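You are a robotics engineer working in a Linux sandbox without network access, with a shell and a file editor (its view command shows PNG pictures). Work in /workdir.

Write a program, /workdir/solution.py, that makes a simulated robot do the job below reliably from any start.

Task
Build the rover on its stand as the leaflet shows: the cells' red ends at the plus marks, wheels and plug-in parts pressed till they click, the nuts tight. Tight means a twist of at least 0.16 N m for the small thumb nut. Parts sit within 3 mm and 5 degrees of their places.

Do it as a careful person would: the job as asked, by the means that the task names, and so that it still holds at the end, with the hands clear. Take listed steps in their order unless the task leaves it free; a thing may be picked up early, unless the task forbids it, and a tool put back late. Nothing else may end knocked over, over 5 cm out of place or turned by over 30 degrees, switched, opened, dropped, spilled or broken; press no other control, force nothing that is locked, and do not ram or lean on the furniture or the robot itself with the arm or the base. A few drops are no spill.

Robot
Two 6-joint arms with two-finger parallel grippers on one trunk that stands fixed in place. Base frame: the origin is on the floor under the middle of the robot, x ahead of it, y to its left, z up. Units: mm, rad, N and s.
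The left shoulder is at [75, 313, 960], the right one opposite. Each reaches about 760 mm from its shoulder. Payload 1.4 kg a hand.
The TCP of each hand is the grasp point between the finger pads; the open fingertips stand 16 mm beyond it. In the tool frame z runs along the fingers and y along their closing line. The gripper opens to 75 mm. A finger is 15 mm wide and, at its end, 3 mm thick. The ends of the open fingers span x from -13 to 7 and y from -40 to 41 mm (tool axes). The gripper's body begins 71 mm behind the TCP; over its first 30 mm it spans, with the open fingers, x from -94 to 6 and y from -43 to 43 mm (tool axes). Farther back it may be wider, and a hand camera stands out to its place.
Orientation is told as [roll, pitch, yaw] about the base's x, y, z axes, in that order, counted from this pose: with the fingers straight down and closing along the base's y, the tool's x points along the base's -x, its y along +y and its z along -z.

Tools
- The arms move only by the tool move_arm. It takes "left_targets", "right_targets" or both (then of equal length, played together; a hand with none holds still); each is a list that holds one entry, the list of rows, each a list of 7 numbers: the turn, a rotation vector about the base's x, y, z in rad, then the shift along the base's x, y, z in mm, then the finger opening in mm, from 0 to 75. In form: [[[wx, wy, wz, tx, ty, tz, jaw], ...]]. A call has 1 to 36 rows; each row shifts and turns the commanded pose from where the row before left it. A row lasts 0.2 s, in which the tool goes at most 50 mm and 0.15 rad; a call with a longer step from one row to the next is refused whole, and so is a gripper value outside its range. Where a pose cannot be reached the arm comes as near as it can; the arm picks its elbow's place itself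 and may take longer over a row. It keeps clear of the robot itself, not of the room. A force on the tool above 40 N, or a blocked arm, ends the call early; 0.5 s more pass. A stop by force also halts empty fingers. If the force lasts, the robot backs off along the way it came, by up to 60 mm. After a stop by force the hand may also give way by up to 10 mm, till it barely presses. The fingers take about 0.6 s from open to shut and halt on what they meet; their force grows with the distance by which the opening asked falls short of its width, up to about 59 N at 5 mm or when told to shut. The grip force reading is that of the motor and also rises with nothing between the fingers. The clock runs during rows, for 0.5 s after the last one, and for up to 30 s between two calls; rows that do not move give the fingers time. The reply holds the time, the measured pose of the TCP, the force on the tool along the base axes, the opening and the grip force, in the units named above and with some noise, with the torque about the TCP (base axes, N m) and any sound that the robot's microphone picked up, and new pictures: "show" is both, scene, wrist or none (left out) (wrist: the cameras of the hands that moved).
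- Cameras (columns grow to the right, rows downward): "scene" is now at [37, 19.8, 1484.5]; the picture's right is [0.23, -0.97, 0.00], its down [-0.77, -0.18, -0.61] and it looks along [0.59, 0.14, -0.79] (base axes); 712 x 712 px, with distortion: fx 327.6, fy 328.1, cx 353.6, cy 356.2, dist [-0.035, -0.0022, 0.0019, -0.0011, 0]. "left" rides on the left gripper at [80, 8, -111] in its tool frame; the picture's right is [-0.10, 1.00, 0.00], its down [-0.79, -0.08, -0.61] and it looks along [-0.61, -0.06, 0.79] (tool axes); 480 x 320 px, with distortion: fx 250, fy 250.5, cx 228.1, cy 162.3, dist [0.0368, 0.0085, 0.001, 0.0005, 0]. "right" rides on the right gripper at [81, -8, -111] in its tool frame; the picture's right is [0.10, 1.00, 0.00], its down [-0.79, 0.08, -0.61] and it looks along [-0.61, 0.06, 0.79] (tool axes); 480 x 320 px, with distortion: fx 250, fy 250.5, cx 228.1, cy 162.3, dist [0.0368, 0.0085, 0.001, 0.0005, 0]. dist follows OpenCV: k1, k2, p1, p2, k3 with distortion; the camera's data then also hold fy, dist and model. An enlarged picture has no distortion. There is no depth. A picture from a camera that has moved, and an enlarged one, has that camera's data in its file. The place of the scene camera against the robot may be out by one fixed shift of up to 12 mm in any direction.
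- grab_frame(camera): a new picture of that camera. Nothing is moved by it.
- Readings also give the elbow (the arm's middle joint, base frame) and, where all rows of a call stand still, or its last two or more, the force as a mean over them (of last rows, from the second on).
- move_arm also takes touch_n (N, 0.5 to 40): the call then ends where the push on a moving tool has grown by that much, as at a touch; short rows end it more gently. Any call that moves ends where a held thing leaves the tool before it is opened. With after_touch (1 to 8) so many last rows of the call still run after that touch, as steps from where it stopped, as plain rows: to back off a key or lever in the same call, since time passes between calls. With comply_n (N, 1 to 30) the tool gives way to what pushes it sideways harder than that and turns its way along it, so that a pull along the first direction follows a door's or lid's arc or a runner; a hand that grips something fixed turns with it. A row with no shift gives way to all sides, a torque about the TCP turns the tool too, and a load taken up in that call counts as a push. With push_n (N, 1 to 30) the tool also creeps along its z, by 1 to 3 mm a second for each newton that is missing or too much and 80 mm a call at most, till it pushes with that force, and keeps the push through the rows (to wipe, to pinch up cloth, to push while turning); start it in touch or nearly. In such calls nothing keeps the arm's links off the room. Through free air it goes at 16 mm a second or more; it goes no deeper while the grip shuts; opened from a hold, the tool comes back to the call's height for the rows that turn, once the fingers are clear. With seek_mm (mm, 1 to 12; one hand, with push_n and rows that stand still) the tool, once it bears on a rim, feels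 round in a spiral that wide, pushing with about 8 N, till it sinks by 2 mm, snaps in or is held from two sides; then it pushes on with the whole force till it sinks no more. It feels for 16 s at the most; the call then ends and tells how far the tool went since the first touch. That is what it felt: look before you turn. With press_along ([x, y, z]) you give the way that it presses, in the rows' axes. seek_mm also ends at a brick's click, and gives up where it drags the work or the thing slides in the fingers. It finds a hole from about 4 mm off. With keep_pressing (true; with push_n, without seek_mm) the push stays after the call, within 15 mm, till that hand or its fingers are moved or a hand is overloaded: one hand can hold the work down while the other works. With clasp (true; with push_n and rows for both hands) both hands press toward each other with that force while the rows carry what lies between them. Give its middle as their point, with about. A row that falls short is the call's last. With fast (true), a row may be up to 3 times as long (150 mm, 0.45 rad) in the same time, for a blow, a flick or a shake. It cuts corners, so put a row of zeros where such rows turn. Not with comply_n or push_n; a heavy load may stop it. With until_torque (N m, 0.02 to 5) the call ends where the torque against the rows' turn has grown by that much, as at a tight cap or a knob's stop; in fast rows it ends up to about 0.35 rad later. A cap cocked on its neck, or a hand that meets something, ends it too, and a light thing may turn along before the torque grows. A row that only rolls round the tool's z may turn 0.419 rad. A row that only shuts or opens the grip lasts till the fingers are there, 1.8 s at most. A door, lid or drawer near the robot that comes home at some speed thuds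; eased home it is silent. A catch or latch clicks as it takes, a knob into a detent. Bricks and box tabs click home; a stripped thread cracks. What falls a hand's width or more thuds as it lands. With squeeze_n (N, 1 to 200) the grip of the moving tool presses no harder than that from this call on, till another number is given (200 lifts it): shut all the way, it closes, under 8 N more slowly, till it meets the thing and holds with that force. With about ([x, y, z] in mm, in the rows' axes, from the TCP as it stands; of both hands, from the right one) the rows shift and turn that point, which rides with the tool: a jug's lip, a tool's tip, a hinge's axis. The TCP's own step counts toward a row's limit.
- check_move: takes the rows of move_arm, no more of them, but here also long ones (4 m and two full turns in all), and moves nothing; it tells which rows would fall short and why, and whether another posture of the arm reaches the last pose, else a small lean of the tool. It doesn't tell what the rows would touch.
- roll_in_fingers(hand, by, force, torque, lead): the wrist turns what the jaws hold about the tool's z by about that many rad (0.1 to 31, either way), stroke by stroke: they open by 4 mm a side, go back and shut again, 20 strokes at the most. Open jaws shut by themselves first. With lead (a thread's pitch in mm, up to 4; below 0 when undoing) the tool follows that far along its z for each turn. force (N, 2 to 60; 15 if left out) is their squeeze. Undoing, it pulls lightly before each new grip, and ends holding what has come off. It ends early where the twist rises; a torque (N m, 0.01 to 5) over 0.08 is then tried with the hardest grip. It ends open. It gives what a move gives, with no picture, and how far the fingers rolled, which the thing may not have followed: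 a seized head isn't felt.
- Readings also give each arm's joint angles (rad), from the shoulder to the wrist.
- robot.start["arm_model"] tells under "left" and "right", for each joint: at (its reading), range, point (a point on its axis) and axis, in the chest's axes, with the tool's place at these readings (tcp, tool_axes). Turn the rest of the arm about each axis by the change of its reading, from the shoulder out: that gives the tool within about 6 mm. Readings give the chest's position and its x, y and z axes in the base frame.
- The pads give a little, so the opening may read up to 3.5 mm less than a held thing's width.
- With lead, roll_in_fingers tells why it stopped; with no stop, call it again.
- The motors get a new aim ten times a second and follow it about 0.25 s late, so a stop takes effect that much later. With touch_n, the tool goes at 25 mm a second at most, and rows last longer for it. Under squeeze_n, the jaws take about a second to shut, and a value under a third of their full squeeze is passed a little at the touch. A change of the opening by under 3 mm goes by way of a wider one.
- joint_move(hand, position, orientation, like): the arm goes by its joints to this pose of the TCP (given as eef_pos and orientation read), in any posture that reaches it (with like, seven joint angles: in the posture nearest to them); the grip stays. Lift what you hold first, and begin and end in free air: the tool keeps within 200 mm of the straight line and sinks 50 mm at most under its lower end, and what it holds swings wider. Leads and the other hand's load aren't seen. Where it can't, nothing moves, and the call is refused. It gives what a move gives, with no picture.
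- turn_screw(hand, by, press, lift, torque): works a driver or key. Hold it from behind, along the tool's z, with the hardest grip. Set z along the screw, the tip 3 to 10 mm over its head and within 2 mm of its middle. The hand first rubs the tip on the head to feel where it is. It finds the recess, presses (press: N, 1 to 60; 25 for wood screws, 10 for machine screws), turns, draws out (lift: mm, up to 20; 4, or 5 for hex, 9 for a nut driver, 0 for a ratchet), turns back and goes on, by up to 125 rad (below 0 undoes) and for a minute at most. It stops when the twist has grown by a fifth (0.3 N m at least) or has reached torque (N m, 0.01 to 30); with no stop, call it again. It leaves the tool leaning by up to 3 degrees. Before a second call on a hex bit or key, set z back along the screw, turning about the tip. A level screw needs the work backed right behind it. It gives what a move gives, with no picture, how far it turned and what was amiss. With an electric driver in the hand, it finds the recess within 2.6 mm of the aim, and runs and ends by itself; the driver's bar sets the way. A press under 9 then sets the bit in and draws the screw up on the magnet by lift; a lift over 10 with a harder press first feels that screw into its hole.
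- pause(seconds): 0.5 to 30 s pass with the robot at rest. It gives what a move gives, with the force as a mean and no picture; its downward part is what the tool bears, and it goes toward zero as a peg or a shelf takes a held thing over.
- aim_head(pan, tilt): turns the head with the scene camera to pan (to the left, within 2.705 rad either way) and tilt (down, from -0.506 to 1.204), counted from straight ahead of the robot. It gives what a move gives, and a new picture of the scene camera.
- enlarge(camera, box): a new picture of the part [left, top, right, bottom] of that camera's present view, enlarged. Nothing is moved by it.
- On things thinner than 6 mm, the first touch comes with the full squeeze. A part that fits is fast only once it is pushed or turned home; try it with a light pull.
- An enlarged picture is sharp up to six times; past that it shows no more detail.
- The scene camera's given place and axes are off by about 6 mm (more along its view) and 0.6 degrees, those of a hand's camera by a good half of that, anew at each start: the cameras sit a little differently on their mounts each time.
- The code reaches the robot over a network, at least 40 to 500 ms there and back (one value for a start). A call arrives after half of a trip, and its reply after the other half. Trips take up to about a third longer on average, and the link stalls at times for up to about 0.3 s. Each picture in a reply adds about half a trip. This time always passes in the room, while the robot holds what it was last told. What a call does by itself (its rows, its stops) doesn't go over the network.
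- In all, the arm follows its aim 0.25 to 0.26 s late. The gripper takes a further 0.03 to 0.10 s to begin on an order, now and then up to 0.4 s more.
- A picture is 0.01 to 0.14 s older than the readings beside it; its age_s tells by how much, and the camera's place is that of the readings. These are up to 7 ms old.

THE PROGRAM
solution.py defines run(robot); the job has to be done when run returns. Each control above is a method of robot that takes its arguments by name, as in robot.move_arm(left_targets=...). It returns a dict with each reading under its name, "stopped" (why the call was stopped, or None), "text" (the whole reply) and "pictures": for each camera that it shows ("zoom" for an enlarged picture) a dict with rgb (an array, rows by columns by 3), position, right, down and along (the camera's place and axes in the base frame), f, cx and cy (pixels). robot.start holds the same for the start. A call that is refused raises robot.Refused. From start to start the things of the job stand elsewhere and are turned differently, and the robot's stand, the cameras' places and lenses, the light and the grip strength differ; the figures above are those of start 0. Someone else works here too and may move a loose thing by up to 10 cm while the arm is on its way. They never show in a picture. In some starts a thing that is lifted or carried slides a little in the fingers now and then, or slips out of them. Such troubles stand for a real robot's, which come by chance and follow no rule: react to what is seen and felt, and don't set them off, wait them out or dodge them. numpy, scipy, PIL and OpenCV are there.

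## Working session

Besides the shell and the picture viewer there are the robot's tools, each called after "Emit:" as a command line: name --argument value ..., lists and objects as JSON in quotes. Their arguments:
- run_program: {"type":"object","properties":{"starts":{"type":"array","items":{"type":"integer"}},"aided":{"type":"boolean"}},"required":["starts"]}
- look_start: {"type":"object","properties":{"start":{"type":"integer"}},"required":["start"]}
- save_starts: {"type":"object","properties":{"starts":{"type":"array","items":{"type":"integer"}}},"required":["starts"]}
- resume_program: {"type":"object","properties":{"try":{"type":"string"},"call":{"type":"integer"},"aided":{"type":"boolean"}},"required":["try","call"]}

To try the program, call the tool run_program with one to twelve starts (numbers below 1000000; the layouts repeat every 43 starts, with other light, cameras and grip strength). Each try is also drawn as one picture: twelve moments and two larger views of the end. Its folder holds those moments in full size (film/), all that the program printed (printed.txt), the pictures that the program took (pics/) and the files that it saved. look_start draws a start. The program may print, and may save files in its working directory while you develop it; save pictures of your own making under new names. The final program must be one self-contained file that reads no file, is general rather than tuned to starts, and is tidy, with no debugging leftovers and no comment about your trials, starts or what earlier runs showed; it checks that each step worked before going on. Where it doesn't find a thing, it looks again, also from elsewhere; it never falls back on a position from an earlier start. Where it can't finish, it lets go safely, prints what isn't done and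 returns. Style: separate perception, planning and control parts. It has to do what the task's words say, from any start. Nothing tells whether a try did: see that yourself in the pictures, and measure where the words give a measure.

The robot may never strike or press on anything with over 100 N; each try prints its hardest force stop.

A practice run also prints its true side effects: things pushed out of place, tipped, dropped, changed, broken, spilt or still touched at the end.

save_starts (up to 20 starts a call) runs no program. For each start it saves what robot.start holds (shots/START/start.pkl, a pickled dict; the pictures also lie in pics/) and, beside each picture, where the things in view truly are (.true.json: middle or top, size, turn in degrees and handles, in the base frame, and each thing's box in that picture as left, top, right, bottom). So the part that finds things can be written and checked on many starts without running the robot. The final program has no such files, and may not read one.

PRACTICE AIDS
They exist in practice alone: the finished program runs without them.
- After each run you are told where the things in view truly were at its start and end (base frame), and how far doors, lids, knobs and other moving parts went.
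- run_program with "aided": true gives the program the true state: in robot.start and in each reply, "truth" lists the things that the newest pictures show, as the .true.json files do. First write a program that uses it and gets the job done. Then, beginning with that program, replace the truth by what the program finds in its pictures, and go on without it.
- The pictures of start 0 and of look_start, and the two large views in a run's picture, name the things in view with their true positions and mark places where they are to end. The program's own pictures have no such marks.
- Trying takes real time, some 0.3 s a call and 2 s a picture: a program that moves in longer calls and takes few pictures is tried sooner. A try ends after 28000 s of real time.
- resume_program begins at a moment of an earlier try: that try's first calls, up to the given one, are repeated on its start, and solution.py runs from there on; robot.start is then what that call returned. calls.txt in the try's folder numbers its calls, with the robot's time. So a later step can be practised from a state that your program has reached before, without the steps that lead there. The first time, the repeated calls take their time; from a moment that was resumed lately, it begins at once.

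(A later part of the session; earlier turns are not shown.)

View /workdir/tmp/ov.png

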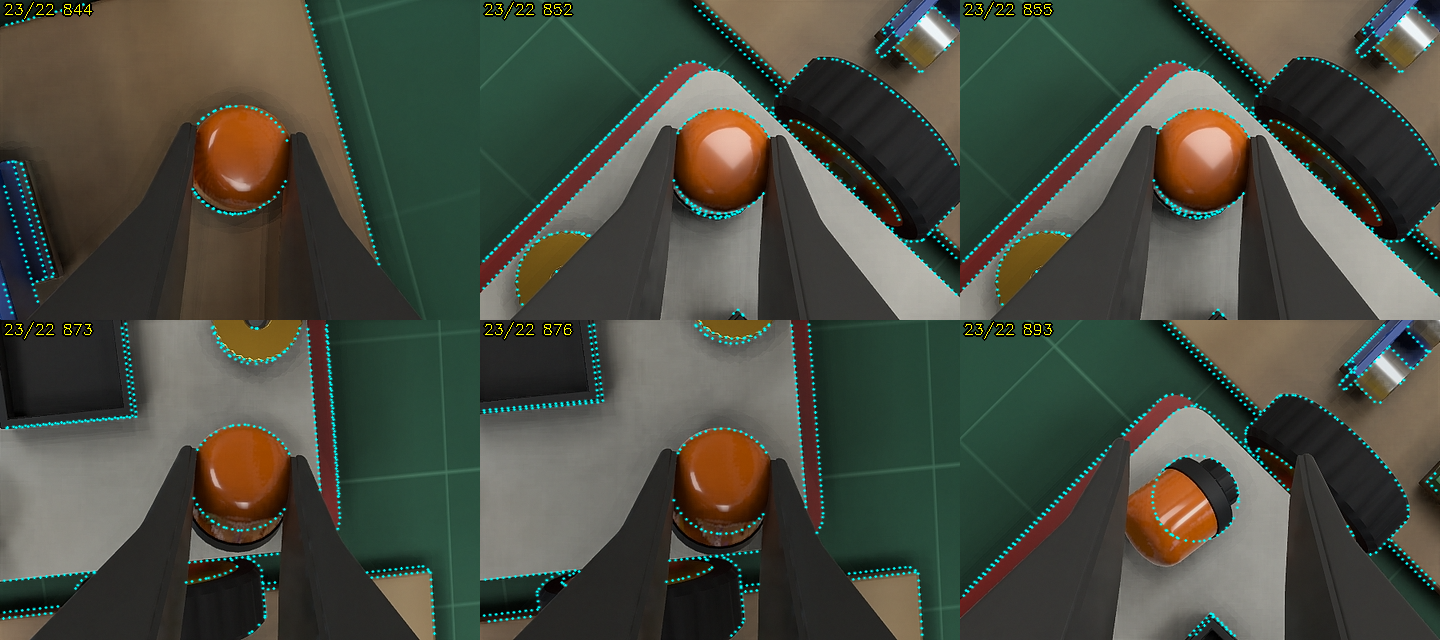

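```bash
cd /workdir && cat src/d_bench.py
```

```text
from c_vision import *


# ======================================================================
# Perception: what lies where on the bench
# ======================================================================

class Trouble(Exception):
    """A step did not work."""


class Part(Body):
    """A part of the kit.

    seat is set once it is mounted. A level part rests flat on one surface; a rough one has only been made out from afar,
    the more surely the higher its merit.
    """

    LIKELY, SURE = 1.05, 1.3

    def __init__(self, kind, at, level=True, rough=False, merit=0.0):
        super().__init__(kind.shape, at)
        self.kind, self.seat, self.level, self.rough, self.merit = kind, None, level, rough, merit

    @property
    def freedom(self):
        return spread((1, 1, 4), (3, 3, 0.7)) if self.level else spread(6, 3)

    @property
    def middle(self):
        return apply(self.pose, self.kind.middle)


def tint(rgb):
    """Hue and saturation as log ratios, and the log of the brightness."""
    logs = np.log(np.asarray(rgb, np.float32) + 12)
    level = logs.mean(axis=-1)
    return logs - level[..., None], level


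@functools.cache
def resting_turns(kind):
    """The turns in which a part can rest on a level surface, without repeats."""
    hulls = [ConvexHull(s.points) for s in kind.shape.solids]
    weight = np.average([h.points.mean(axis=0) for h in hulls], axis=0, weights=[h.volume for h in hulls])
    points = kind.shape.points - weight
    downs = []
    for down in sorted(ConvexHull(points).equations[:, :3], key=lambda n: 0.01 * n[2] - abs(n[2])):
        level = Rotation.align_vectors([-Z], [down])[0].as_matrix()
        tipped = unit(np.array([(0.16 * np.cos(a), 0.16 * np.sin(a), -1) for a in np.arange(24) * np.pi / 12])) @ level
        if (points @ tipped.T).max(axis=0).min() < (points @ down).max() - 0.05:
            continue
        same = [t @ down for t in kind.twins]
        if not any(length(d - s) < 0.2 if kind.axis is None else abs((d - s) @ kind.axis) < 0.1
                   for d, _ in downs for s in same):
            downs.append((down, level))
    return [level for _, level in downs]


class Bench:
    """The known things, in a frame near the robot's base frame in which the mat is level.

    suspects are things that may be parts; refuted ones were taken for parts till they were seen from near.
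    """

    def __init__(self, chassis):
        self.chassis = Body(CHASSIS, chassis)
        self.level = chassis[2, 3] - CHASSIS_HEIGHT
        self.mat = Body(Shape([box(-900, 900, -1200, 1200, -5, 0, MAT, plain=True)]),
                        pose((*chassis[:2, 3], self.level)), weight=0)
        self.plate = Body(PLATE, np.eye(4), weight=0)
        self.trays, self.obstacles, self.parts, self.suspects, self.refuted = [], [], [], [], []
        self.front = chassis[0, 3] - 110

    def fixtures(self):
        return [self.mat, self.plate, self.chassis] + self.trays

    def bodies(self, without=()):
        return [b for b in self.fixtures() + self.parts if b not in without]

    def loose(self, kind):
        return [p for p in self.parts if p.kind is kind and p.seat is None]

    def mounted(self, seat):
        return next((p for p in self.parts if p.seat is seat), None)

    def lose(self, part):
        self.parts.remove(part)
        if part.rough:
            self.refuted.append(part)

    def lacking(self):
        kinds = [seat.kind for seat in STEPS]
        for part in self.parts:
            kinds.remove(part.kind)
        return kinds

    def boards(self):
        """The things whose first solid is a board on which parts may lie, the highest first."""
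        return [p for p in self.parts if p.kind is DECK] + [self.chassis] + self.trays

    def overlap(self, points):
        """How deep some points reach into a board."""
        planes = [b.shape.planes[:b.shape.face_ranges[0][1]] @ inverse(b.pose) for b in self.boards()]
        return max(0.0, *(-(points @ p[:, :3].T + p[:, 3]).max(axis=1).min() for p in planes))

    def floors(self, place, reach):
        """The heights of the surfaces that lie within reach of a place."""
        levels, covered = [], False
        for body in self.boards():
            corners = body.shape.solids[0].points
            local = apply(inverse(body.pose), place)[:2]
            outside = np.max([corners.min(axis=0)[:2] - local, local - corners.max(axis=0)[:2]])
            if outside < reach and not covered:
                levels.append(body.pose[2, 3] + corners[:, 2].max())
            covered |= outside < -reach
        return levels + [self.level] * (not covered)

    def top_view(self, view, camera, height, half=(300, 700), cell=2.0):
        """The picture laid flat on a level plane round the chassis, and the place of each of its cells."""
        x, y = np.meshgrid(np.arange(-half[0], half[0], cell), np.arange(-half[1], half[1], cell), indexing="ij")
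        places = np.stack([x + self.chassis.pose[0, 3], y + self.chassis.pose[1, 3], np.full(x.shape, height)], axis=-1)
        pixels = view.pixels(apply(inverse(camera), places))
        return view.colours(pixels, 1.2) * view.holds(pixels)[..., None], places


class Survey:
    """Finds the chassis, the trays, the nested parts and the big obstacles with the head's camera."""

    AIMS = [(0, 1.0), (0, 0.75), (0.6, 0.9), (-0.6, 0.9), (0, 1.2)]
    AREA = np.array([(x, y, z) for x in (-230, 230) for y in (-480, 510) for z in (-35, 10)])
    TILE = 142

    def __init__(self, robot):
        self.robot = robot
        self.wide = self.camera = None

    def enlarged(self, points):
        """A sharp view of the region round some points."""
        pixels = np.clip(self.wide.pixels(apply(inverse(self.camera), points)), 0, self.wide.size)
        low, high = pixels.min(axis=0), pixels.max(axis=0)
        counts = np.maximum(np.ceil((high - low) / (self.TILE - 8)), 1).astype(int)
        pictures = []
        for tile in np.ndindex(*counts):
            middle = low + (high - low) * (np.array(tile) + 0.5) / counts
            corner = np.clip(middle - self.TILE / 2, 0, self.wide.size - self.TILE).astype(int)
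            reply = self.robot.enlarge(camera="scene", box=[*corner.tolist(), *(corner + self.TILE).tolist()])
            pictures.append(reply["pictures"]["zoom"])
        return View.joined(pictures, self.wide)

    def whole(self, bench):
        return self.enlarged(self.AREA + bench.chassis.pose[:3, 3])

    def run(self):
        """Returns the bench and the view in which it was found."""
        for pan, tilt in self.AIMS:
            self.wide = View(self.robot.aim_head(pan=pan, tilt=tilt)["pictures"]["scene"])
            for guess in self.red_plates():
                self.camera = self.wide.reported
                view = self.enlarged(self.AREA + guess)
                bench = self.find_chassis(view, guess)
                if bench:
                    self.find_trays(view, bench)
                    self.find_obstacles(bench)
                    return bench, view
        raise Trouble("the chassis is nowhere to be seen")

    def again(self, bench):
        """A new view of the bench, from which the loose parts that have gone are struck off."""
        view = self.whole(bench)
        self.camera = Fit([view], self.camera, spread(0.1, 1), bench.fixtures()).refine((6, 3, 2)).camera
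        bench.parts = [p for p in bench.parts if p.seat or still_there(view, self.camera, bench, p).support > 0.3]
        return view

    def red_plates(self):
        """The places of the largest red patches, taken to be as large as the chassis."""
        r, g, b = np.moveaxis(self.wide.image.astype(float), 2, 0)
        red = ((r > 2.3 * g) & (r > 2.0 * b) & (g < 1.5 * b) & (r > 50)).astype(np.uint8)
        patches = [cv2.convexHull(c) for c in cv2.findContours(red, cv2.RETR_EXTERNAL, cv2.CHAIN_APPROX_SIMPLE)[0]]
        plate = ConvexHull(CHASSIS.solids[0].points[:, :2]).volume
        for patch in sorted(patches, key=cv2.contourArea, reverse=True)[:2]:
            rays = self.wide.rays(patch[:, 0]) @ self.wide.reported[:3, :3].T
            if cv2.contourArea(patch) > 500 and rays[:, 2].max() < -0.2:
                flat = rays / -rays[:, 2:]
                drop = np.sqrt(plate / ConvexHull(flat[:, :2]).volume)
                yield self.wide.reported[:3, 3] + drop * (flat.min(axis=0) + flat.max(axis=0)) / 2

    def find_chassis(self, view, guess):
        for yaw in np.radians([0, 10, -10, 20, -20]):
            bench = Bench(pose(guess, rot_z(yaw)))
            chassis = Body(CHASSIS, bench.chassis.pose, spread((0, 0, 6), 30))
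            fit = Fit([view], self.wide.reported, spread((0.6, 0.6, 0), 0), [chassis, bench.mat])
            fit.slide(40, chassis).refine((24, 16, 12, 6, 3, 2))
            if chassis.support > 0.5:
                self.camera = fit.camera
                return Bench(chassis.pose)
        return None

    def find_trays(self, view, bench):
        colours, places = bench.top_view(view, self.camera, bench.level + BOARD_HEIGHT)
        wooden = (np.linalg.norm(tint(colours)[0] - tint(WOOD)[0], axis=2) < 0.25) & (colours[..., 0] > 45)
        wooden = np.float32(wooden & (places[..., 0] > PLATE_FRONT + 25))
        cell, across = places[1, 0, 0] - places[0, 0, 0], places[..., 1] - bench.chassis.pose[1, 3]
        for tray in TRAYS:
            x0, x1, y0, y1 = tray.bounds
            size = np.array([y1 - y0, x1 - x0]) / cell
            inner, outer = (cv2.boxFilter(wooden, -1, tuple((size + rim).astype(int)), normalize=False,
                                          borderType=cv2.BORDER_CONSTANT) for rim in (0, 16))
            score = (2 * inner - outer) * (np.abs(across * tray.side - 230) < 150)
            middle = places[np.unravel_index(score.argmax(), score.shape)]
            tries = []
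            for yaw in heading(bench.chassis.pose) + np.radians([0, 3, -3, 7, -7]):
                at = pose(middle, rot_z(yaw)) @ pose((-(x0 + x1) / 2, -(y0 + y1) / 2, 0))
                board = Body(tray.shape, at, spread((0, 0, 4), (10, 10, 0)))
                nested = [Body(kind.shape, at @ nest, leader=board) for kind, nest in tray.nests]
                fit = Fit([view], self.camera, spread(0.1, 1.5), [board, *nested, *bench.fixtures()])
                fit.slide(20, board).refine((16, 12, 6, 3, 2))
                tries.append((np.median([b.support for b in [board] + nested]), board.pose, fit.camera))
                if tries[-1][0] > 0.6:
                    break
            support, at, camera = max(tries, key=lambda t: t[0])
            if support > 0.35:
                self.camera = camera
                bench.trays.append(Body(tray.shape, at))
                bench.parts += [Part(kind, at @ nest) for kind, nest in tray.nests]
        fits = [still_there(view, self.camera, bench, p) for p in bench.parts]
        bench.parts = [Part(p.kind, fit.pose) for p, fit in zip(bench.parts, fits) if fit.support > 0.45]

    def find_obstacles(self, bench):
        """Wall off the leaflet behind the chassis and the orange cloth beside the trays."""
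        colours, places = bench.top_view(self.wide, self.camera, bench.level, (450, 900))
        if bench.trays:
            wood = np.vstack([apply(b.pose, b.shape.solids[0].points[4:] * 0.8) for b in bench.trays])
            colours = colours * WOOD / np.median(self.wide.colours(self.wide.pixels(apply(inverse(self.camera), wood))[None], 1.2)[0], axis=0)
        hue, level = tint(colours)
        x0, y0 = bench.chassis.pose[:2, 3]
        green = (np.linalg.norm(hue - tint(MAT)[0], axis=2) < 0.2) & (np.abs(places[..., 1] - y0) < 400)
        bench.front = np.min(places[green.sum(axis=1) > 50, 0, 0], initial=bench.front)
        pale = (np.linalg.norm(hue, axis=2) < 0.17) & (level > tint(WOOD)[1] - 0.3)
        for tray in bench.trays:
            corners, local = tray.shape.solids[0].points[:, :2], apply(inverse(tray.pose), places)[..., :2]
            pale &= np.any((local < corners.min(axis=0) - 25) | (local > corners.max(axis=0) + 25), axis=2)
        pale = cv2.morphologyEx(np.uint8(pale & (places[..., 0] > x0 + 110)), cv2.MORPH_OPEN, np.ones((5, 21)))
        solids = []
        for y in np.arange(y0 - 360, y0 + 360, 30):
            strip = places[(pale > 0) & (np.abs(places[..., 1] - y - 15) < 15)]
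            if len(strip):
                solids.append(box(strip[:, 0].min() - 5, x0 + 600, y, y + 30, bench.level, bench.level + 300, WHITE))
        cloth = np.uint8(np.linalg.norm(hue - tint(ORANGE)[0], axis=2) < 0.3)
        cloth = cv2.morphologyEx(cloth, cv2.MORPH_OPEN, np.ones((17, 17)))
        for patch in cv2.findContours(cloth, cv2.RETR_EXTERNAL, cv2.CHAIN_APPROX_SIMPLE)[0]:
            corners = cv2.approxPolyDP(cv2.convexHull(patch), 2, True)[:, 0]
            solids.append(prism(places[corners[:, 1], corners[:, 0], :2], bench.level, bench.level + 55, ORANGE))
        bench.obstacles = [Body(Shape([s]), np.eye(4), weight=0) for s in solids]


def still_there(view, camera, bench, part):
    """A part fitted where it was last seen."""
    body = Body(part.shape, part.pose, spread((0.5, 0.5, 3), (2, 2, 0.2)))
    Fit([view], camera, None, [body] + hiding(bench.bodies([part]), part.middle, 150)).refine((6, 3, 2))
    return body


def hiding(bodies, place, reach):
    """Copies of the bodies near a place that only hide things."""
    return [Body(b.shape, b.pose, riding=b.riding, weight=0) for b in bodies
            if b.riding or not isinstance(b, Part) or length(b.middle - place) < reach + b.kind.radius]


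def resemblance(hue, level, colour, darker=0.3):
    """From 0 to 1: how like a colour each pixel is; shade may make it darker."""
    wanted_hue, wanted_level = tint(colour)
    off_hue = np.sum((hue - wanted_hue) ** 2, axis=-1) / (0.13 + 0.17 * np.linalg.norm(wanted_hue, axis=-1)) ** 2
    off_level = np.maximum(np.maximum(level - wanted_level - 0.3, wanted_level - darker - level), 0) / 0.25
    return np.exp(-(off_hue + off_level ** 2) / 2)


def before_lens(points):
    """Points that span the part of a convex solid that lies before the camera."""
    front, back = points[points[:, 2] > 20][:, None], points[points[:, 2] <= 20]
    crossings = front + (back - front) * (front[..., 2:] - 20) / (front - back)[..., 2:]
    return np.vstack([front[:, 0], crossings.reshape(-1, 3)])


class Search:
    """Looks in one view for parts that lie anywhere on the bench, whichever way up."""

    def __init__(self, view, camera, bench, hand=()):
        self.view, self.camera, self.bench, self.hand = view, camera, bench, list(hand)
        self.shrink = max(1.0, view.f / (camera[2, 3] - bench.level) * 0.8)
        small = cv2.resize(view.image, None, fx=1 / self.shrink, fy=1 / self.shrink, interpolation=cv2.INTER_AREA)
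        self.size = np.array(small.shape[1::-1])
        expected, known = self.painted()
        small = small / self.light(small, expected, known)
        small = small / self.shade(small, expected, known)[..., None]
        self.hue, self.level = tint(small)
        green = np.linalg.norm(self.hue - tint(MAT)[0], axis=2) < 0.25
        mat = resemblance(self.hue, self.level, np.median(small[green], axis=0) if green.sum() > 2000 else MAT, 0.8)
        wood = resemblance(self.hue, self.level, WOOD, 0.8) ** 2
        on_mat = cv2.morphologyEx(np.uint8(mat > 0.6), cv2.MORPH_OPEN, np.ones((7, 7))) | np.all(expected == WOOD, axis=2)
        self.inside = np.zeros(known.shape, np.uint8)
        if on_mat.any():
            cv2.fillConvexPoly(self.inside, cv2.convexHull(cv2.findNonZero(on_mat)), 1)
        things = resemblance(self.hue, self.level, expected, 0.8) * np.any(expected != MAT, axis=2) * np.any(expected != WOOD, axis=2)
        self.explained = np.max([mat, wood, cv2.dilate(np.float32(things), np.ones((3, 3))), known, 1 - self.inside], axis=0)

    def painted(self):
        """A rough picture of the known things, and the pixels of which nothing can be expected."""
        expected, known = np.full((*self.size[::-1], 3), MAT, np.uint8), np.zeros(self.size[::-1], np.uint8)
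        for body in self.bench.bodies([self.bench.mat]) + self.bench.obstacles + self.hand:
            for solid in sorted(body.shape.solids, key=lambda s: s.points[:, 2].max()):
                points = before_lens(apply(body.seen_from(self.camera), solid.points))
                if len(points):
                    outline = cv2.convexHull(np.int32(np.round(self.view.pixels(points) / self.shrink)))
                    if solid.shiny or not body.weight or isinstance(body, Part):
                        cv2.fillConvexPoly(known, outline, 1)
                    elif not solid.plain:
                        cv2.fillConvexPoly(expected, outline, solid.colour)
        return expected, cv2.dilate(known, np.ones((5, 5)))

    @staticmethod
    def light(small, expected, known):
        """The picture's brightness and cast, from the trays or else the mat."""
        for colour in (WOOD, MAT):
            seen = small[np.all(expected == colour, axis=2) & (known == 0)]
            seen = seen[np.linalg.norm(tint(seen)[0] - tint(colour)[0], axis=1) < 0.35]
            if len(seen) > 2000:
                return np.maximum(np.median(seen, axis=0) / colour, 0.2).astype(np.float32)
        return np.ones(3, np.float32)

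    @staticmethod
    def shade(small, expected, known):
        """The share of the full light that falls on the mat round each cell."""
        mat = np.all(expected == MAT, axis=2) & (known == 0) & (np.linalg.norm(tint(small)[0] - tint(MAT)[0], axis=2) < 0.25)
        light, weight = (cv2.GaussianBlur(np.float32(v), (0, 0), 12) + 0.05 for v in (mat * small[..., 1] / MAT[1], mat))
        return np.clip(light / weight, 0.4, 1)

    def ray(self, cell):
        return self.camera[:3, :3] @ self.view.rays((np.asarray(cell) + 0.5) * self.shrink - 0.5)

    def met(self, cell, height):
        """Where the ray through a cell of the small picture reaches a height."""
        ray = self.ray(cell)
        return self.camera[:3, 3] + ray * (height - self.camera[2, 3]) / min(ray[2], -0.05)

    def cell_of(self, points):
        return (self.view.pixels(apply(inverse(self.camera), points)) + 0.5) / self.shrink - 0.5

    def spots(self, kind):
        """Cells at which the part's colour shows and no known thing accounts for it."""
        odd = np.float32(np.maximum(resemblance(self.hue, self.level, kind.mark, 0.6) - self.explained, 0))
        odd = cv2.morphologyEx(odd, cv2.MORPH_OPEN, np.ones((2, 2)))
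        scale = self.view.f / length(self.met(self.size / 2, self.bench.level) - self.camera[:3, 3]) / self.shrink
        size = max(0.3 * kind.radius * scale, 2)
        score = cv2.GaussianBlur(odd, (0, 0), size) - cv2.GaussianBlur(odd, (0, 0), 3 * size)
        for _ in range(8):
            cell = np.unravel_index(score.argmax(), score.shape)[::-1]
            if score[cell[::-1]] < 0.03:
                return
            yield cell
            cv2.circle(score, tuple(map(int, cell)), int(3 * size), 0, -1)

    def evidence(self, kind, at, reach):
        """How much better a part explains the colours than what is known: in all, for each cell, and at which shift."""
        corners = self.cell_of(apply(at, kind.shape.points))
        low, high = np.floor(corners.min(axis=0)).astype(int), np.ceil(corners.max(axis=0)).astype(int) + 1
        if np.any(high - low > self.size) or np.any(high < 0) or np.any(low > self.size):
            return 0.0, 0.0, np.zeros(2)
        cells = np.stack(np.meshgrid(np.arange(low[0], high[0]), np.arange(low[1], high[1])), axis=-1)
        faces = first_faces(self.view, inverse(self.camera) @ at, kind.shape, (cells.reshape(-1, 2) + 0.5) * self.shrink - 0.5)
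        mirrors_floor = kind.shape.shiny & (kind.shape.planes[:, :3] @ at[2, :3] < 0.3)
        solids = np.where((faces < 0) | mirrors_floor[faces], -1, kind.shape.owner[faces]).reshape(cells.shape[:2])
        rows, columns = (np.clip(np.arange(a - reach, b + reach), 0, n - 1) for a, b, n in zip(low[::-1], high[::-1], self.size[::-1]))
        window = np.ix_(rows, columns)
        hue, level, explained, inside = self.hue[window], self.level[window], self.explained[window], self.inside[window]
        total = np.zeros((2 * reach + 1,) * 2, np.float32)
        for k in np.unique(solids[solids >= 0]):
            gain = (resemblance(hue, level, kind.shape.solids[k].colour, 0.6) - explained) * inside
            total += cv2.matchTemplate(np.float32(gain), np.float32(solids == k), cv2.TM_CCORR)
        best = np.unravel_index(total.argmax(), total.shape)
        return total[best], total[best] / max((solids >= 0).sum(), 1), np.array(best[::-1]) - reach

    def guesses(self, kind, cell):
        """Resting poses at a spot, the likeliest first."""
        floor = self.bench.floors(self.met(cell, self.bench.level + 15), 0)[0]
        rated = []
        for rest in resting_turns(kind):
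            heights = (kind.shape.points - kind.middle) @ rest[2]
            middle = self.met(cell, floor + 0.8 * np.ptp(heights))
            middle[2] = floor - heights.min()
            reach = int((0.5 * kind.radius + 2) * self.view.f / length(middle - self.camera[:3, 3]) / self.shrink)
            upright = kind.axis is not None and abs(rest[2] @ kind.axis) > 0.99
            turned = []
            for yaw in [0] if upright else np.radians(np.arange(0, 360, 15)):
                axes = rot_z(yaw) @ rest
                total, each, shift = self.evidence(kind, pose(middle - axes @ kind.middle, axes), reach)
                at = pose(self.met(self.cell_of(middle) + shift, middle[2]) - axes @ kind.middle, axes)
                turned.append((each * max(total, 0) ** 0.5, upright, at))
            peaks = [t for k, t in enumerate(turned) if t[0] >= max(turned[k - 1][0], turned[(k + 1) % len(turned)][0])]
            rated += sorted(peaks, key=lambda r: -r[0])[:4 if kind.axis is None else 3]
        rated.sort(key=lambda r: -r[0])
        return [at for k, (score, upright, at) in enumerate(rated)
                if rated[0][0] > 1.5 and (upright or k < 8 and score > max(0.4 * rated[0][0], 1.5))]

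    def settled(self, kind, at):
        """The guess fitted as lying level on each surface near it, and as leaning if things are near."""
        eye, middle = self.camera[:3, 3], apply(at, kind.middle)
        bottom = apply(at, kind.shape.points)[:, 2].min()
        others = hiding(self.bench.bodies(), middle, 60) + self.hand
        floors = self.bench.floors(middle, kind.radius)
        crowded = len(floors) > 1 or floors[0] > self.bench.level + 1
        for floor, level in itertools.product(floors, (True, False)):
            if not level and not (len(floors) > 1 or crowded and self.hand):
                continue
            start = shifted(at, (middle - eye) * (floor - bottom) / (middle - eye)[2])
            body = Body(kind.shape, start, spread((1.5, 1.5, 10), (4, 4, 0.5)) if level else spread(10, (4, 4, 2)))
            Fit([self.view], self.camera, None, [body] + others).refine((8, 4, 3, 2))
            total, each, _ = self.evidence(kind, body.pose, 0)
            corners = apply(body.pose, kind.shape.points)
            gap = abs(corners[:, 2].min() - floor)
            if not level and gap < 4.5 and length(body.pose[2, :3] - at[2, :3]) < 0.05:
                continue
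            borne = min(abs(floor - f) for f in self.bench.floors(apply(body.pose, kind.middle), 2)) < 1
            upright = (-0.25 * (not self.hand) if kind is SPACER else 0.15) * (body.pose[2, 2] > 0.9)
            merit = body.support * body.count / (body.count + 10) + each + upright - 0.03 * gap
            merit -= 0.08 * max(self.bench.overlap(corners) - 1.5, 0)
            yield total, Part(kind, body.pose, level, True, merit - (0.06 if not level else 0 if borne else 0.3))

    def candidates(self, kind, wanted=lambda place: True):
        """The ways in which the best spot can be read as a part of this kind, the likeliest first."""
        found = [[]]
        for cell in self.spots(kind):
            if wanted(self.met(cell, self.bench.level + 15)):
                fits = [f for at in self.guesses(kind, cell) for f in self.settled(kind, at)]
                found.append([p for total, p in sorted(fits, key=lambda f: -f[1].merit * max(f[0], 0) ** 0.1) if p.merit > 0.7])
                if found[-1] and found[-1][0].merit > 1.35:
                    break
        return max(found, key=lambda parts: parts[0].merit if parts else 0)

    def complete(self):
        """Look for every part that the bench lacks; the big ones first, as they hide the small ones."""
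        for kind in sorted(self.bench.lacking(), key=lambda k: (k is SPACER, -k.radius)):
            refuted = [p.middle for p in self.bench.refuted if p.kind is kind]
            for part in self.candidates(kind, lambda place: sum(length(place - r) < 30 for r in refuted) < 2)[:1]:
                note("found" if part.merit > Part.LIKELY else "doubted", kind.name, part.middle, part.pose[2, 2], part.level, part.merit)
                if part.merit < Part.LIKELY:
                    self.bench.suspects.append(part)
                else:
                    self.bench.parts.append(part)
                    outline = cv2.convexHull(np.int32(np.round(self.cell_of(apply(part.pose, kind.shape.points)))))
                    cv2.fillConvexPoly(self.explained, outline, 1)
                    cv2.polylines(self.explained, [outline], True, 1, 3)
```

```bash
cd /workdir && cat src/g_plan.py
```

```text
from f_eyes import *


# ======================================================================
# Planning: which hand takes a part, how, and along which way
# ======================================================================

def lattice(corners, pace):
    """Points that cover a quadrilateral."""
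    a, b, c, d = np.asarray(corners, float)
    u, v = (np.linspace(0, 1, int(max(length(p), length(q)) / pace) + 2) for p, q in ((b - a, c - d), (d - a, c - b)))
    u, v = u[:, None, None], v[None, :, None]
    return ((1 - u) * (1 - v) * a + u * (1 - v) * b + u * v * c + (1 - u) * v * d).reshape(-1, 3)


def block_skin(x0, x1, y0, y1, z0, z1, pace):
    ring = [(x0, y0), (x1, y0), (x1, y1), (x0, y1)]
    sides = [[(*a, z0), (*b, z0), (*b, z1), (*a, z1)] for a, b in zip(ring, ring[1:] + ring[:1])]
    return np.vstack([lattice(face, pace) for face in sides + [[(*p, z1) for p in ring]]])


@functools.cache
def hand_skin():
    """Points on the shut hand, how each moves as the jaws open, and the gap that it should keep from things."""
    finger = np.vstack([lattice([(a[1], a[k], a[0]), (a[2], a[k], a[0]), (b[2], b[k], b[0]), (b[1], b[k], b[0])], 5 if b[0] > -20 else 12)
                        for a, b in zip(FINGER_SECTIONS, FINGER_SECTIONS[1:]) for k in (3, 4)])
    rigid = np.vstack([block_skin(-94, 6, -43, 43, -100, -70, 16), block_skin(-94, 25, -50, 50, -200, -105, 30),
                       block_skin(20, 96, -24, 24, -135, -97, 16)])
    points = np.vstack([finger, finger * [1, -1, 1], rigid])
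    opening = np.repeat([0.5, -0.5, 0], [len(finger), len(finger), len(rigid)])[:, None] * Y
    return points, opening, np.interp(-points[:, 2], [-10, 70], [2.5, 8])


def hand_points(opening):
    points, slide, _ = hand_skin()
    return points + slide * np.asarray(opening)[..., None, None]


class Terrain:
    """A map of the heights on the bench, in cells of 1 mm."""

    GAPS, HALF = (0, 1, 2, 3, 5, 8, 16), np.array([340, 620])

    def __init__(self, bench, without=()):
        self.corner = bench.chassis.pose[:2, 3] - self.HALF
        heights = np.full(2 * self.HALF, bench.level, np.float32)
        for body in bench.bodies([bench.mat, *without]) + bench.obstacles:
            points, planes = apply(body.pose, body.shape.points), body.shape.planes @ inverse(body.pose)
            for (a, b), (c, d) in zip(body.shape.point_ranges, body.shape.face_ranges):
                self.raise_to(heights, points[a:b], planes[c:d])
        self.maps = {}
        for gap in range(self.GAPS[-1] + 1):
            if gap in self.GAPS:
                self.maps[gap] = heights
            heights = cv2.dilate(heights, cv2.getStructuringElement(cv2.MORPH_RECT if gap % 2 else cv2.MORPH_CROSS, (3, 3)))

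    def raise_to(self, heights, points, planes):
        """Raise the map to the upper side of a convex solid."""
        flat = points[:, :2] - self.corner
        low, high = (np.clip(v, 0, heights.shape).astype(int) for v in (flat.min(axis=0), flat.max(axis=0) + 2))
        if np.all(high > low):
            inside = cv2.fillConvexPoly(np.zeros(high - low, np.uint8), cv2.convexHull(np.int32((flat - low)[:, ::-1] * 16)), 1, shift=4)
            x, y = (np.arange(a, b) + c for a, b, c in zip(low, high, self.corner))
            top = np.full(inside.shape, points[:, 2].max())
            for a, b, c, d in planes[planes[:, 2] > 0.2]:
                top = np.minimum(top, -(a * x[:, None] + b * y + d) / c)
            window = heights[low[0]:high[0], low[1]:high[1]]
            np.maximum(window, top, out=window, where=inside > 0, casting="unsafe")

    def heights(self, points, gap):
        """The greatest heights within a gap round some points."""
        x, y = (np.clip((points[..., k] - self.corner[k] + 0.5).astype(int), 0, 2 * self.HALF[k] - 1) for k in (0, 1))
        return self.maps[gap][x, y]

    def clearance(self, points):
        """How far, up to 8 mm, each point is from the things on the bench."""
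        clear = np.full(points.shape[:-1], 8.0)
        near = points[..., 2] < self.heights(points, 8) + 8
        close = points[near]
        clear[near] = np.max([np.minimum(gap, close[:, 2] - self.heights(close, gap)) for gap in self.GAPS[:-1]], axis=0)
        return clear

    def headroom(self, points):
        """How far some points stand above all that is near them."""
        return (points[..., 2] - self.heights(points, 16)).min(axis=-1)

    def room(self, points):
        """Like the headroom, but a wall beside the points only counts by how near it is."""
        return np.maximum(points[..., 2] - self.heights(points, 16), self.clearance(points) - 8).min(axis=-1)


class Grasps:
    """Ways to hold a kind of part: the tool's pose in the part's frame, the width and a cost for each.

    turns are the turns that map the part onto itself; those that turn it over cost a little.
    """

    def __init__(self, kind, tools, widths, costs):
        self.tools, self.widths, self.costs = np.array(tools), np.array(widths), np.array(costs)
        spins = [np.eye(3)] if kind.axis is None else [turn(kind.axis * a) for a in np.radians(np.arange(0, 360, 10))]
        self.turns = np.array([pose(axes=twin @ spin) for twin in kind.twins for spin in spins])
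        self.turn_costs = (0 if kind is SPACER else 0.8) * (np.arange(len(self.turns)) >= len(spins))


def keeps_off(kind, points):
    """Tell whether some points all lie outside a part."""
    points, planes = points[np.linalg.norm(points - kind.middle, axis=1) < kind.radius + 1], kind.shape.planes
    return np.maximum.reduceat(points @ planes[:, :3].T + planes[:, 3], [a for a, _ in kind.shape.face_ranges], axis=1).min(initial=1) > 0.2


@functools.cache
def grasps_of(kind):
    """All the grasps in which the fingers meet a part only with their pads; those that may catch a motor's corners cost more."""
    found = []
    for point, closing, width, cost in kind.pinches:
        skin = hand_points(width + 1.5)
        skin = skin[skin[:, 2] > -110]
        lengthwise = kind.axis is not None and abs(closing @ kind.axis) > 0.9
        start = -X if closing[2] > 0.9 else unit(np.cross(closing, np.cross(closing, Z)))
        pitches = np.radians(np.arange(-45, 46, 15) if lengthwise else np.arange(0, 360, 7.5))
        signs = (1, -1) if kind.axis is None or lengthwise else (1,)
        for pitch, sign, (bite, loss) in itertools.product(pitches, signs, kind.bites):
            along = turn(closing * pitch) @ start
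            tool = pose(point - bite * along, np.c_[np.cross(sign * closing, along), sign * closing, along])
            if keeps_off(kind, apply(tool, skin)):
                narrow = kind is MOTOR and not keeps_off(kind, apply(tool, np.vstack([skin - 3 * X, skin + 3 * X])))
                found.append((tool, width, cost + loss + 2.5 * narrow))
    return Grasps(kind, *zip(*found))


def posture_costs(arm, tools, entry=Z, fine=False):
    """Best are joints far from their stops, fingers that point down and close level, and a camera that looks down past the robot.

    For fine work it matters more that the camera looks down, since it tells distances along its view poorly.
    """
    costs = np.full(tools.shape[:-2], np.inf)
    downward = (tools[..., 2, 2] < -0.5) & (np.abs(tools[..., 2, 1]) < 0.65)
    T = tools[downward]
    away = T.copy()
    away[:, :3, 3] += 20 * entry + 45 * Z
    q = arm.calibration.joints(T)
    margin = np.minimum(arm.margin(q), arm.margin(arm.calibration.joints(away)))
    view, place, to_camera = -(T[:, 2, :3] @ arm.mount[:3, 2]), T[:, :3, 3], T[:, :3, :3] @ arm.mount[:3, 3]
    passing = place + to_camera * np.clip((PLATE_TOP - place[:, 2:]) / np.maximum(to_camera[:, 2:], 1), 0, 1)
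    hidden = np.clip((PLATE_FRONT + 25 - passing[:, 0]) / 15, 0, 1) * (np.abs(passing[:, 1]) < PLATE_SIDE)
    cost = (0.9 * np.maximum(0.18 / np.maximum(margin, 0.03) - 1, 0) + 4 * np.maximum(q[:, 2] - 2.5, 0) + 1.5 * (1 + T[:, 2, 2])
            + 6 * T[:, 2, 1] ** 2 + 4.5 * np.maximum(0.6 - view, 0) + fine * np.interp(view, (-0.3, 0.2, 0.5), (16, 3, 0)) + 6 * hidden)
    for tool, loss in arm.shunned:
        unlike = (3 - np.sum(T[:, :3, :3] * tool[:3, :3], axis=(1, 2))) / 0.1 + np.sum((place - tool[:3, 3]) ** 2, axis=1) / 20 ** 2
        cost += loss * np.exp(-unlike)
    costs[downward] = np.where(margin > 0.03, cost, np.inf)
    return costs


def crowding(tools, openings, terrain):
    """A cost for how near the hand comes to things at each of some poses; the robot keeps a wide-open hand off its plate."""
    costs = np.zeros(len(tools))
    for k in range(0, len(tools), 100):
        turns, places = np.swapaxes(tools[k:k + 100, :3, :3], 1, 2), tools[k:k + 100, None, :3, 3]
        share = (terrain.clearance(hand_points(openings[k:k + 100]) @ turns + places) / hand_skin()[2]).min(axis=1, initial=1)
        costs[k:k + 100] = np.where(share > 0.3, 6 * (1 - share) ** 2, np.inf)
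        if places[..., 0].min() < PLATE_FRONT + 150:
            x, y, z = np.moveaxis(hand_points(WIDEST_JAW) @ turns + places, -1, 0)
            beside = (z > PLATE_BOTTOM - 8) & (z < PLATE_TOP - 20) & (np.abs(y) < PLATE_SIDE + 10)
            costs[k:k + 100] += 0.25 * (beside * (PLATE_FRONT + 20 - x)).max(axis=1, initial=0)
    return costs


class Stance:
    """The best way for one arm to have each grasp on a part at one pose.

    It is worked out lazily: costs holds lower bounds until work_out has been called for a grasp.
    plays: by how much the fingers may open beyond the part's width, each with a cost.
    """

    TAKING, RELEASING = ((12, 0.0), (8, 0.2), (5, 0.6)), ((14, 0.0), (8.4, 0.05), (5.6, 0.2), (3.5, 0.6))

    def __init__(self, arm, grasps, at, terrain, entry=Z, releasing=False):
        self.arm, self.grasps, self.terrain, self.entry = arm, grasps, terrain, entry
        self.plays = self.RELEASING if releasing else self.TAKING
        self.turned = at @ grasps.turns
        self.postures = posture_costs(arm, self.turned[None] @ grasps.tools[:, None], entry, releasing) + grasps.turn_costs
        self.costs = self.postures.min(axis=1)
        self.done = ~np.isfinite(self.costs)
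        self.spins, self.openings = np.zeros(len(self.costs), int), np.zeros(len(self.costs))

    def work_out(self, chosen):
        chosen = chosen[~self.done[chosen]]
        self.costs[chosen], self.done[chosen] = np.inf, True
        for spins, (play, loss) in itertools.product(np.argsort(self.postures[chosen], axis=1).T, self.plays):
            hopeful = self.postures[chosen, spins] + loss < self.costs[chosen] - 0.1
            if hopeful.any():
                k, spin = chosen[hopeful], spins[hopeful]
                opening = np.minimum(self.grasps.widths[k] + play, WIDEST_JAW)
                costs = self.postures[k, spin] + loss + crowding(self.turned[spin] @ self.grasps.tools[k], opening, self.terrain)
                better = costs < self.costs[k]
                self.costs[k[better]], self.openings[k[better]], self.spins[k[better]] = costs[better], opening[better], spin[better]


def cheapest(stances):
    """The cost and the number of the grasp that serves best in all of some stances."""
    while True:
        costs = stances[0].grasps.costs + sum(s.costs for s in stances)
        order = np.argsort(costs)
        if not np.isfinite(costs[order[0]]) or all(s.done[order[0]] for s in stances):
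            return costs[order[0]], order[0]
        for stance in stances:
            stance.work_out(order[~stance.done[order] & np.isfinite(costs[order])][:12])


class Carry:
    """The cheapest way to take a part from one pose to another with one grasp, given a stance for each arm at both.

    engaged tells that the part may have entered its seat; turn is the first turn that a nut is to get there.
    """

    def __init__(self, takes, leaves):
        (self.cost, k), take, leave = min(((cheapest(pair), *pair) for pair in zip(takes, leaves)), key=lambda c: c[0][0])
        self.arm, self.entry, self.grasp, self.width = take.arm, leave.entry, take.grasps.tools[k], take.grasps.widths[k]
        self.start, self.opening, self.take_cost = take.turned[take.spins[k]], take.openings[k], take.costs[k]
        self.goal, self.release = leave.turned[leave.spins[k]], leave.openings[k]
        self.part, self.seat, self.engaged, self.turn = None, None, False, 0.0

    def across(self):
        """Two directions square to the way in."""
        first = unit(X - self.entry * self.entry[0])
        return np.array([first, np.cross(self.entry, first)])

    def tool(self, way, aside=(0, 0), spin=0.0):
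        """The tool's pose when the part is some way short of its goal, and maybe a little aside and spun."""
        return nudged(self.goal, np.r_[spin * self.entry, way * self.entry + aside @ self.across()]) @ inverse(self.arm.hold)

    def bearing(self, way, force, aside=(0, 0), spin=0.0):
        """The aim with which the part, if it is held up at that pose, is pressed toward its goal."""
        tool = self.tool(way, aside, spin)
        return self.arm.bearing(tool, (tool @ self.arm.hold)[:3, 3], -force * self.entry)

    def gentle_force(self):
        return 6.0 / self.arm.softness(self.goal[:3, 3], self.entry)

    def shun(self, loss):
        self.arm.shunned += [(self.start @ self.grasp, loss), (self.goal @ self.grasp, loss)]

    def way_left(self):
        return (self.arm.pose @ self.arm.hold - self.goal)[:3, 3] @ self.entry

    def aside(self):
        """How far the part is beside its way in."""
        return self.across() @ (self.arm.pose @ self.arm.hold - self.goal)[:3, 3]


class Stroke:
    """The best clockwise turn that an arm can give a nut on its post with one of some grasps.

    drift is by how much the arm's reckoning has strayed from the post at the end of the turn.
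    """

    STEP, LONGEST, OPENING = np.radians(5), 32, 32.0

    def __init__(self, arm, at, tools, losses, terrain):
        spins = np.array([at @ pose(axes=rot_z(-a)) for a in np.arange(72) * self.STEP])
        tools, losses = tools[(at @ tools)[:, 2, 2] < -0.5], losses[(at @ tools)[:, 2, 2] < -0.5]
        T = spins[None] @ tools[:, None]
        costs = posture_costs(arm, T)
        open_ = costs < 3.5
        cramped = crowding(T[open_], np.full(open_.sum(), self.OPENING), terrain)
        costs[open_] += np.where(cramped < 1.5, cramped, np.inf)
        costs[~open_] = np.inf
        worst = np.maximum.accumulate([np.roll(costs, -n, axis=1) for n in range(self.LONGEST + 1)])
        totals = 0.5 * worst + losses[:, None] + 30 / (np.arange(self.LONGEST + 1)[:, None, None] + 0.5)
        self.arm, self.cost, self.drift = arm, totals.min(initial=np.inf), np.zeros(3)
        if np.isfinite(self.cost):
            n, k, spin = np.unravel_index(totals.argmin(), totals.shape)
            self.angle, self.start, self.grasp = n * self.STEP, spins[spin], tools[k]

    def tool(self, angle, height):
        """The tool's pose when it has turned by an angle, with the nut at some height over its seat."""
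        return shifted(self.start, height * Z + self.drift * angle / self.angle) @ pose(axes=rot_z(-angle)) @ self.grasp

    def height(self, nut):
        return (nut.pose - self.start)[2, 3]

    def path(self, angles, heights, pace, force=0.0):
        n = int(abs(angles[1] - angles[0]) / pace) + 1
        return [self.arm.bearing(self.tool(*at), self.start[:3, 3], -force * Z)
                for at in np.linspace(*np.transpose([angles, heights]), n + 1)[1:]]


class Planner:
    """Chooses the next carry for a seat: straight there if it can, else to a better place on the bench."""

    REGRASP = 4.0

    def __init__(self, bench, arms):
        self.bench, self.arms = bench, arms

    def stances(self, kind, at, terrain, **options):
        return [Stance(arm, grasps_of(kind), at, terrain, **options) for arm in self.arms]

    def next_carry(self, seat):
        kind, chassis = seat.kind, self.bench.chassis.pose
        takes = {p: self.stances(kind, p.pose, Terrain(self.bench, [p])) for p in self.bench.loose(kind)}
        parts = [p for p, stances in takes.items() if any(np.isfinite(cheapest([s])[0]) for s in stances)]
        if not parts:
            raise Trouble(f"no hand can get at the {kind.name}")
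        takes = [takes[p] for p in parts]
        seats = [s for s in STEPS[STEPS.index(seat):] if s.kind is kind and self.bench.mounted(s) is None][:len(parts)]
        terrain = Terrain(self.bench, parts)
        leaves = [self.stances(kind, chassis @ s.pose, terrain, entry=chassis[:3, :3] @ s.entry, releasing=True) for s in seats]
        carries = [[Carry(take, leave) for take in takes] for leave in leaves]
        order = min(itertools.permutations(range(len(parts)), len(seats)), key=lambda order: 0.01 * self.way(parts[order[0]], seat)
                    * (kind is not SPACER) + sum(min(row[k].cost, 12) for row, k in zip(carries, order)))
        k = next((k for k in order if self.way(parts[k], seat) < 15), order[0])
        carry = carries[0][k]
        carry.seat = seat
        least = min(cheapest([s])[0] for s in leaves[0]) + min(cheapest([s])[0] for s in takes[k])
        if not np.isfinite(least):
            raise Trouble(f"no hand can get at the place of the {kind.name}")
        if carry.cost > least + self.REGRASP:
            carry = min(carry, self.detour(parts[k], takes[k], leaves[0]), key=lambda c: c.cost)
        if not np.isfinite(carry.cost):
            raise Trouble(f"no way is found to bring the {kind.name} to its place")
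        carry.part = parts[k]
        return carry

    def way(self, part, seat):
        return length(part.pose[:3, 3] - (self.bench.chassis.pose @ seat.pose)[:3, 3])

    def free_places(self, part, terrain):
        """Level places with room round them, in easy reach of the left, both or the right arm."""
        bench, room = self.bench, part.kind.radius + 14
        x0, y0 = bench.chassis.pose[:2, 3]
        spots = np.array([(x, y, 0) for x in np.arange(bench.front + room + 10, x0 + 130, 10) for y in np.arange(y0 - 480, y0 + 480, 10)])
        ring = np.array([(r * np.cos(a), r * np.sin(a), 0) for r in np.linspace(0, room, 5) for a in np.arange(12) * np.pi / 6])
        heights = terrain.heights(spots[:, None] + ring, 5)
        spots[:, 2] = heights.max(axis=1)
        spots = spots[(np.ptp(heights, axis=1) < 1) & (spots[:, 2] < bench.level + BOARD_HEIGHT + 1)]
        cramped = np.clip(terrain.heights(spots[:, None] + 3 * ring, 16) - spots[:, 2:], 0, 40).mean(axis=1)
        return [spots[np.argmin(np.hypot(spots[:, 0] - 400, spots[:, 1] - y) + 8 * cramped)] for y in (260, 0, -260)] if len(spots) else []

    def resting_poses(self, part, terrain):
        """Poses in which a part can be put down at the free places."""
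        kind = part.kind
        for place, rest in itertools.product(self.free_places(part, terrain), resting_turns(kind)):
            upright = kind.axis is not None and abs(rest[2] @ kind.axis) > 0.99
            if rest[2, 2] > 0.99 or kind is SPACER or part.pose[2, 2] < 0.8:
                for yaw in [0] if upright else np.radians(np.arange(0, 180 if kind in (WHEEL, SPACER) else 360, 45)):
                    axes = rot_z(yaw) @ rest
                    yield pose(place - axes @ kind.middle - Z * ((kind.shape.points - kind.middle) @ axes[2]).min(), axes)

    def detour(self, part, takes, leaves):
        """The first carry of the cheapest chain that rests the part on its way, once if that will do."""
        terrain = Terrain(self.bench, [part])
        stops = [self.stances(part.kind, at, terrain) for at in self.resting_poses(part, terrain)
                 if not is_near(turned_like(part.kind, at, part.pose), part.pose, 15, 15)]
        carries = [Carry(takes, stop) for stop in stops]
        first = np.array([c.cost for c in carries]) + self.REGRASP
        onward = np.array([Carry(stop, leaves).cost for stop in stops])
        if len(stops) and (first + onward).min() > first.min() + onward.min() + 1.5 * self.REGRASP:
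            for stance in itertools.chain(*stops):
                stance.work_out(np.arange(len(stance.costs)))
            costs = np.array([np.concatenate([s.costs + s.grasps.costs / 2 for s in stop]) for stop in stops])
            for _ in range(3):
                onward = np.minimum(onward, (costs + (costs + onward[:, None]).min(axis=0)).min(axis=1) + self.REGRASP)
        for carry, total in zip(carries, first + onward):
            carry.cost = total
        return min(carries, key=lambda c: c.cost, default=Carry(takes, leaves))

    def confirm(self, carry):
        """Tell whether a carry is still good, now that its part has been seen from near."""
        part = carry.part
        tool = part.pose @ carry.grasp
        cost = posture_costs(carry.arm, tool[None]) + crowding(tool[None], np.array([carry.opening]), Terrain(self.bench, [part]))
        return is_near(tool, carry.start @ carry.grasp, 15, 17) and cost[0] < carry.take_cost + 1.5

    def way_in(self, part, seat):
        """How far a part that has entered a seat has still to go; infinite if it lies elsewhere."""
        goal, entry = self.bench.chassis.pose @ seat.pose, self.bench.chassis.pose[:3, :3] @ seat.entry
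        at = turned_like(part.kind, part.pose, goal)
        way = np.clip((at - goal)[:3, 3] @ entry, 0, part.kind.depth)
        return way if is_near(at, shifted(goal, way * entry), 2.5, 6) else np.inf

    def held(self, arm):
        return Grasps(arm.load.kind, [inverse(arm.hold)], [arm.held_width + 0.5], [0])

    def adjust(self, carry):
        """Bring a carry into line with how its part sits in the fingers; tell whether it can still be done."""
        arm = carry.arm
        stance = Stance(arm, self.held(arm), carry.goal, Terrain(self.bench, [arm.load]), carry.entry, releasing=True)
        if np.isfinite(cheapest([stance])[0]):
            carry.goal, carry.release = stance.turned[stance.spins[0]], stance.openings[0]
            return True
        return is_near(carry.tool(0), carry.goal @ carry.grasp, 3.5, 4)

    def set_down(self, carry):
        """Turn a carry into one that rests its part on the bench; tell whether a place is found."""
        arm = carry.arm
        terrain = Terrain(self.bench, [arm.load])
        stances = [Stance(arm, self.held(arm), at, terrain) for at in self.resting_poses(arm.load, terrain)]
        stance = min(stances, key=lambda s: cheapest([s])[0], default=None)
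        if stance is None or not np.isfinite(stance.costs[0]):
            return False
        carry.seat, carry.entry, carry.goal, carry.release = None, Z, stance.turned[stance.spins[0]], stance.openings[0]
        return True

    def first_turn(self, carry):
        """Spin the goal of a nut so that the hand can go on to turn it, and note by which angle it can."""
        arm = carry.arm
        at, terrain = self.bench.chassis.pose @ carry.seat.pose, Terrain(self.bench, [arm.load])
        stroke = Stroke(arm, at, inverse(arm.hold)[None], np.zeros(1), terrain)
        usable = np.isfinite(stroke.cost) and stroke.angle > 0.3
        carry.goal, carry.turn = (stroke.start, stroke.angle) if usable else (carry.goal, 0.0)

    def stroke(self, nut):
        at, terrain, grasps = self.bench.chassis.pose @ nut.seat.pose, Terrain(self.bench, [nut]), grasps_of(NUT)
        firm = grasps.costs < 0.8
        stroke = min((Stroke(arm, at, grasps.tools[firm], grasps.costs[firm], terrain) for arm in self.arms), key=lambda s: s.cost)
        if not np.isfinite(stroke.cost) or stroke.angle < 0.3:
            raise Trouble("no hand can turn the nut")
        return stroke

    def practice_postures(self, arm):
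        """Unlike postures over the bench, each with an opening, in which an arm can learn its errors."""
        side = -arm.linkage.sign
        for x, y, z, roll, pitch, opening in ((-130, 90, 130, 0, 0.15, 75), (-60, 170, 110, 0.9, 0.1, 45), (-70, 60, 90, -0.7, 0.45, 30)):
            place = self.bench.chassis.pose[:3, 3] + (x, side * y, z)
            out = place[:2] - arm.linkage.base[:2]
            axes = rot_z(np.arctan2(out[1], out[0])) @ rot_y(np.pi - pitch) @ rot_z(side * roll)
            while arm.margin(arm.calibration.joints(pose(place, axes))) < 0.1 and length(place[:2] - arm.linkage.base[:2]) > 300:
                place[:2] -= 10 * unit(out)
            yield arm.calibration.joints(pose(place, axes)), opening

    def lookout(self, place):
        """The arm and the tool pose that serve best to look at a place from above, or None."""
        terrain, rated = Terrain(self.bench), []
        axes = [pose(axes=rot_z(yaw) @ rot_y(np.pi + lean) @ rot_z(roll))
                for yaw, lean, roll in itertools.product(np.arange(12) * np.pi / 6, (0, 0.3, 0.6), np.arange(12) * np.pi / 6)]
        for arm in self.arms:
            tools = pose(place) @ np.array(axes) @ pose(-apply(arm.mount, (0, -50, 250)))
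            costs = posture_costs(arm, tools) + 3 * tools[:, 2, :3] @ arm.mount[:3, 2]
            rated += [(costs[k], arm, tools[k]) for k in np.argsort(costs)[:40]
                      if np.isfinite(costs[k]) and terrain.headroom(apply(tools[k], hand_points(WIDEST_JAW))) > 25]
        return min(rated, key=lambda r: r[0])[1:] if rated else None

    def scan_places(self, near):
        """Places whose surroundings cover the bench, beginning near some place."""
        middle = np.r_[self.bench.chassis.pose[:2, 3], self.bench.level]
        return sorted((middle + (x, y, 0) for x in (-90, 90) for y in (-400, -200, 0, 200, 400)), key=lambda p: length((p - near)[:2]))


def parking(arm):
    return arm.linkage.joints(pose((230, -480 * arm.linkage.sign, 1020), rot_y(np.pi)))


def carried_points(arm, opening=None):
    """Points on the hand and on what it holds, in the tool frame."""
    points = hand_points(arm.width if opening is None else opening)
    return points if arm.load is None else np.vstack([points, apply(arm.hold, arm.load.shape.points)])


def above(arm, tool, terrain, least, room=18):
    """A pose at least some way over a tool pose, at which the hand and its load stand clear of the bench."""
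    for rise in np.arange(least, least + 100, 4):
        lifted = shifted(tool, rise * Z)
        if terrain.headroom(apply(lifted, carried_points(arm))) > room:
            return lifted
    return shifted(tool, (least + 30) * Z)


def route(arm, goal, terrain):
    """Joint angles that lead to a posture over everything on the bench, and not much higher."""
    points, rated = carried_points(arm, max(arm.width, arm.jaw)), []
    ups = [np.array([0, -lift, fold, 0, 0, 0])
           for lift, fold in ((0, 0), (0.05, 0), (0.1, 0), (0.17, 0.03), (0.26, 0.08), (0.4, 0.25), (0.6, 0.5))]
    for first, last in sorted((pair for pair in np.ndindex(len(ups), len(ups)) if np.ptp(pair) < 3), key=sum):
        corners = [arm.q] + [arm.q + ups[first]] * (first > 0) + [goal + ups[last]] * (last > 0) + [goal]
        path = [q for start, end in zip(corners, corners[1:]) for q in arm.sweep(end, start)]
        tools = np.array([arm.calibration.tool(q) for q in [arm.q] + path])
        tools = np.concatenate([np.linspace(a, b, 4, endpoint=False) for a, b in zip(tools, tools[1:])] + [tools[-1:]])
        room = terrain.room(points @ np.swapaxes(tools[:, :3, :3], 1, 2) + tools[:, None, :3, 3])
        way = np.r_[0, np.cumsum(np.linalg.norm(np.diff(tools[:, :3, 3], axis=0), axis=1))]
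        wanted = np.minimum(np.minimum(room[0] + 0.2 * way, room[-1] + 0.2 * (way[-1] - way)) - 4, 30)
        shortfall = np.sum(np.maximum(wanted - room, 0) ** 2)
        rated.append((shortfall + 8 * (first + last), room.min() - min(room[0], room[-1], 8), path))
        if shortfall < 5:
            break
    _, spare, path = min(rated, key=lambda r: r[0] + 1e4 * (r[1] < -4))
    if spare < -4:
        raise Trouble("no free way is found for the arm")
    return path


def way_up(tool):
    """Straight up or, close to the robot's plate, up and away from that."""
    return unit(Z + X * np.clip((PLATE_FRONT + 62 - tool[0, 3]) / 30, 0, 1))


def way_out(tool):
    """The direction nearest to the way up in which open fingers slide off a part."""
    up, closing = way_up(tool), tool[:3, 1]
    return unit(up - (up @ closing) * closing)
```

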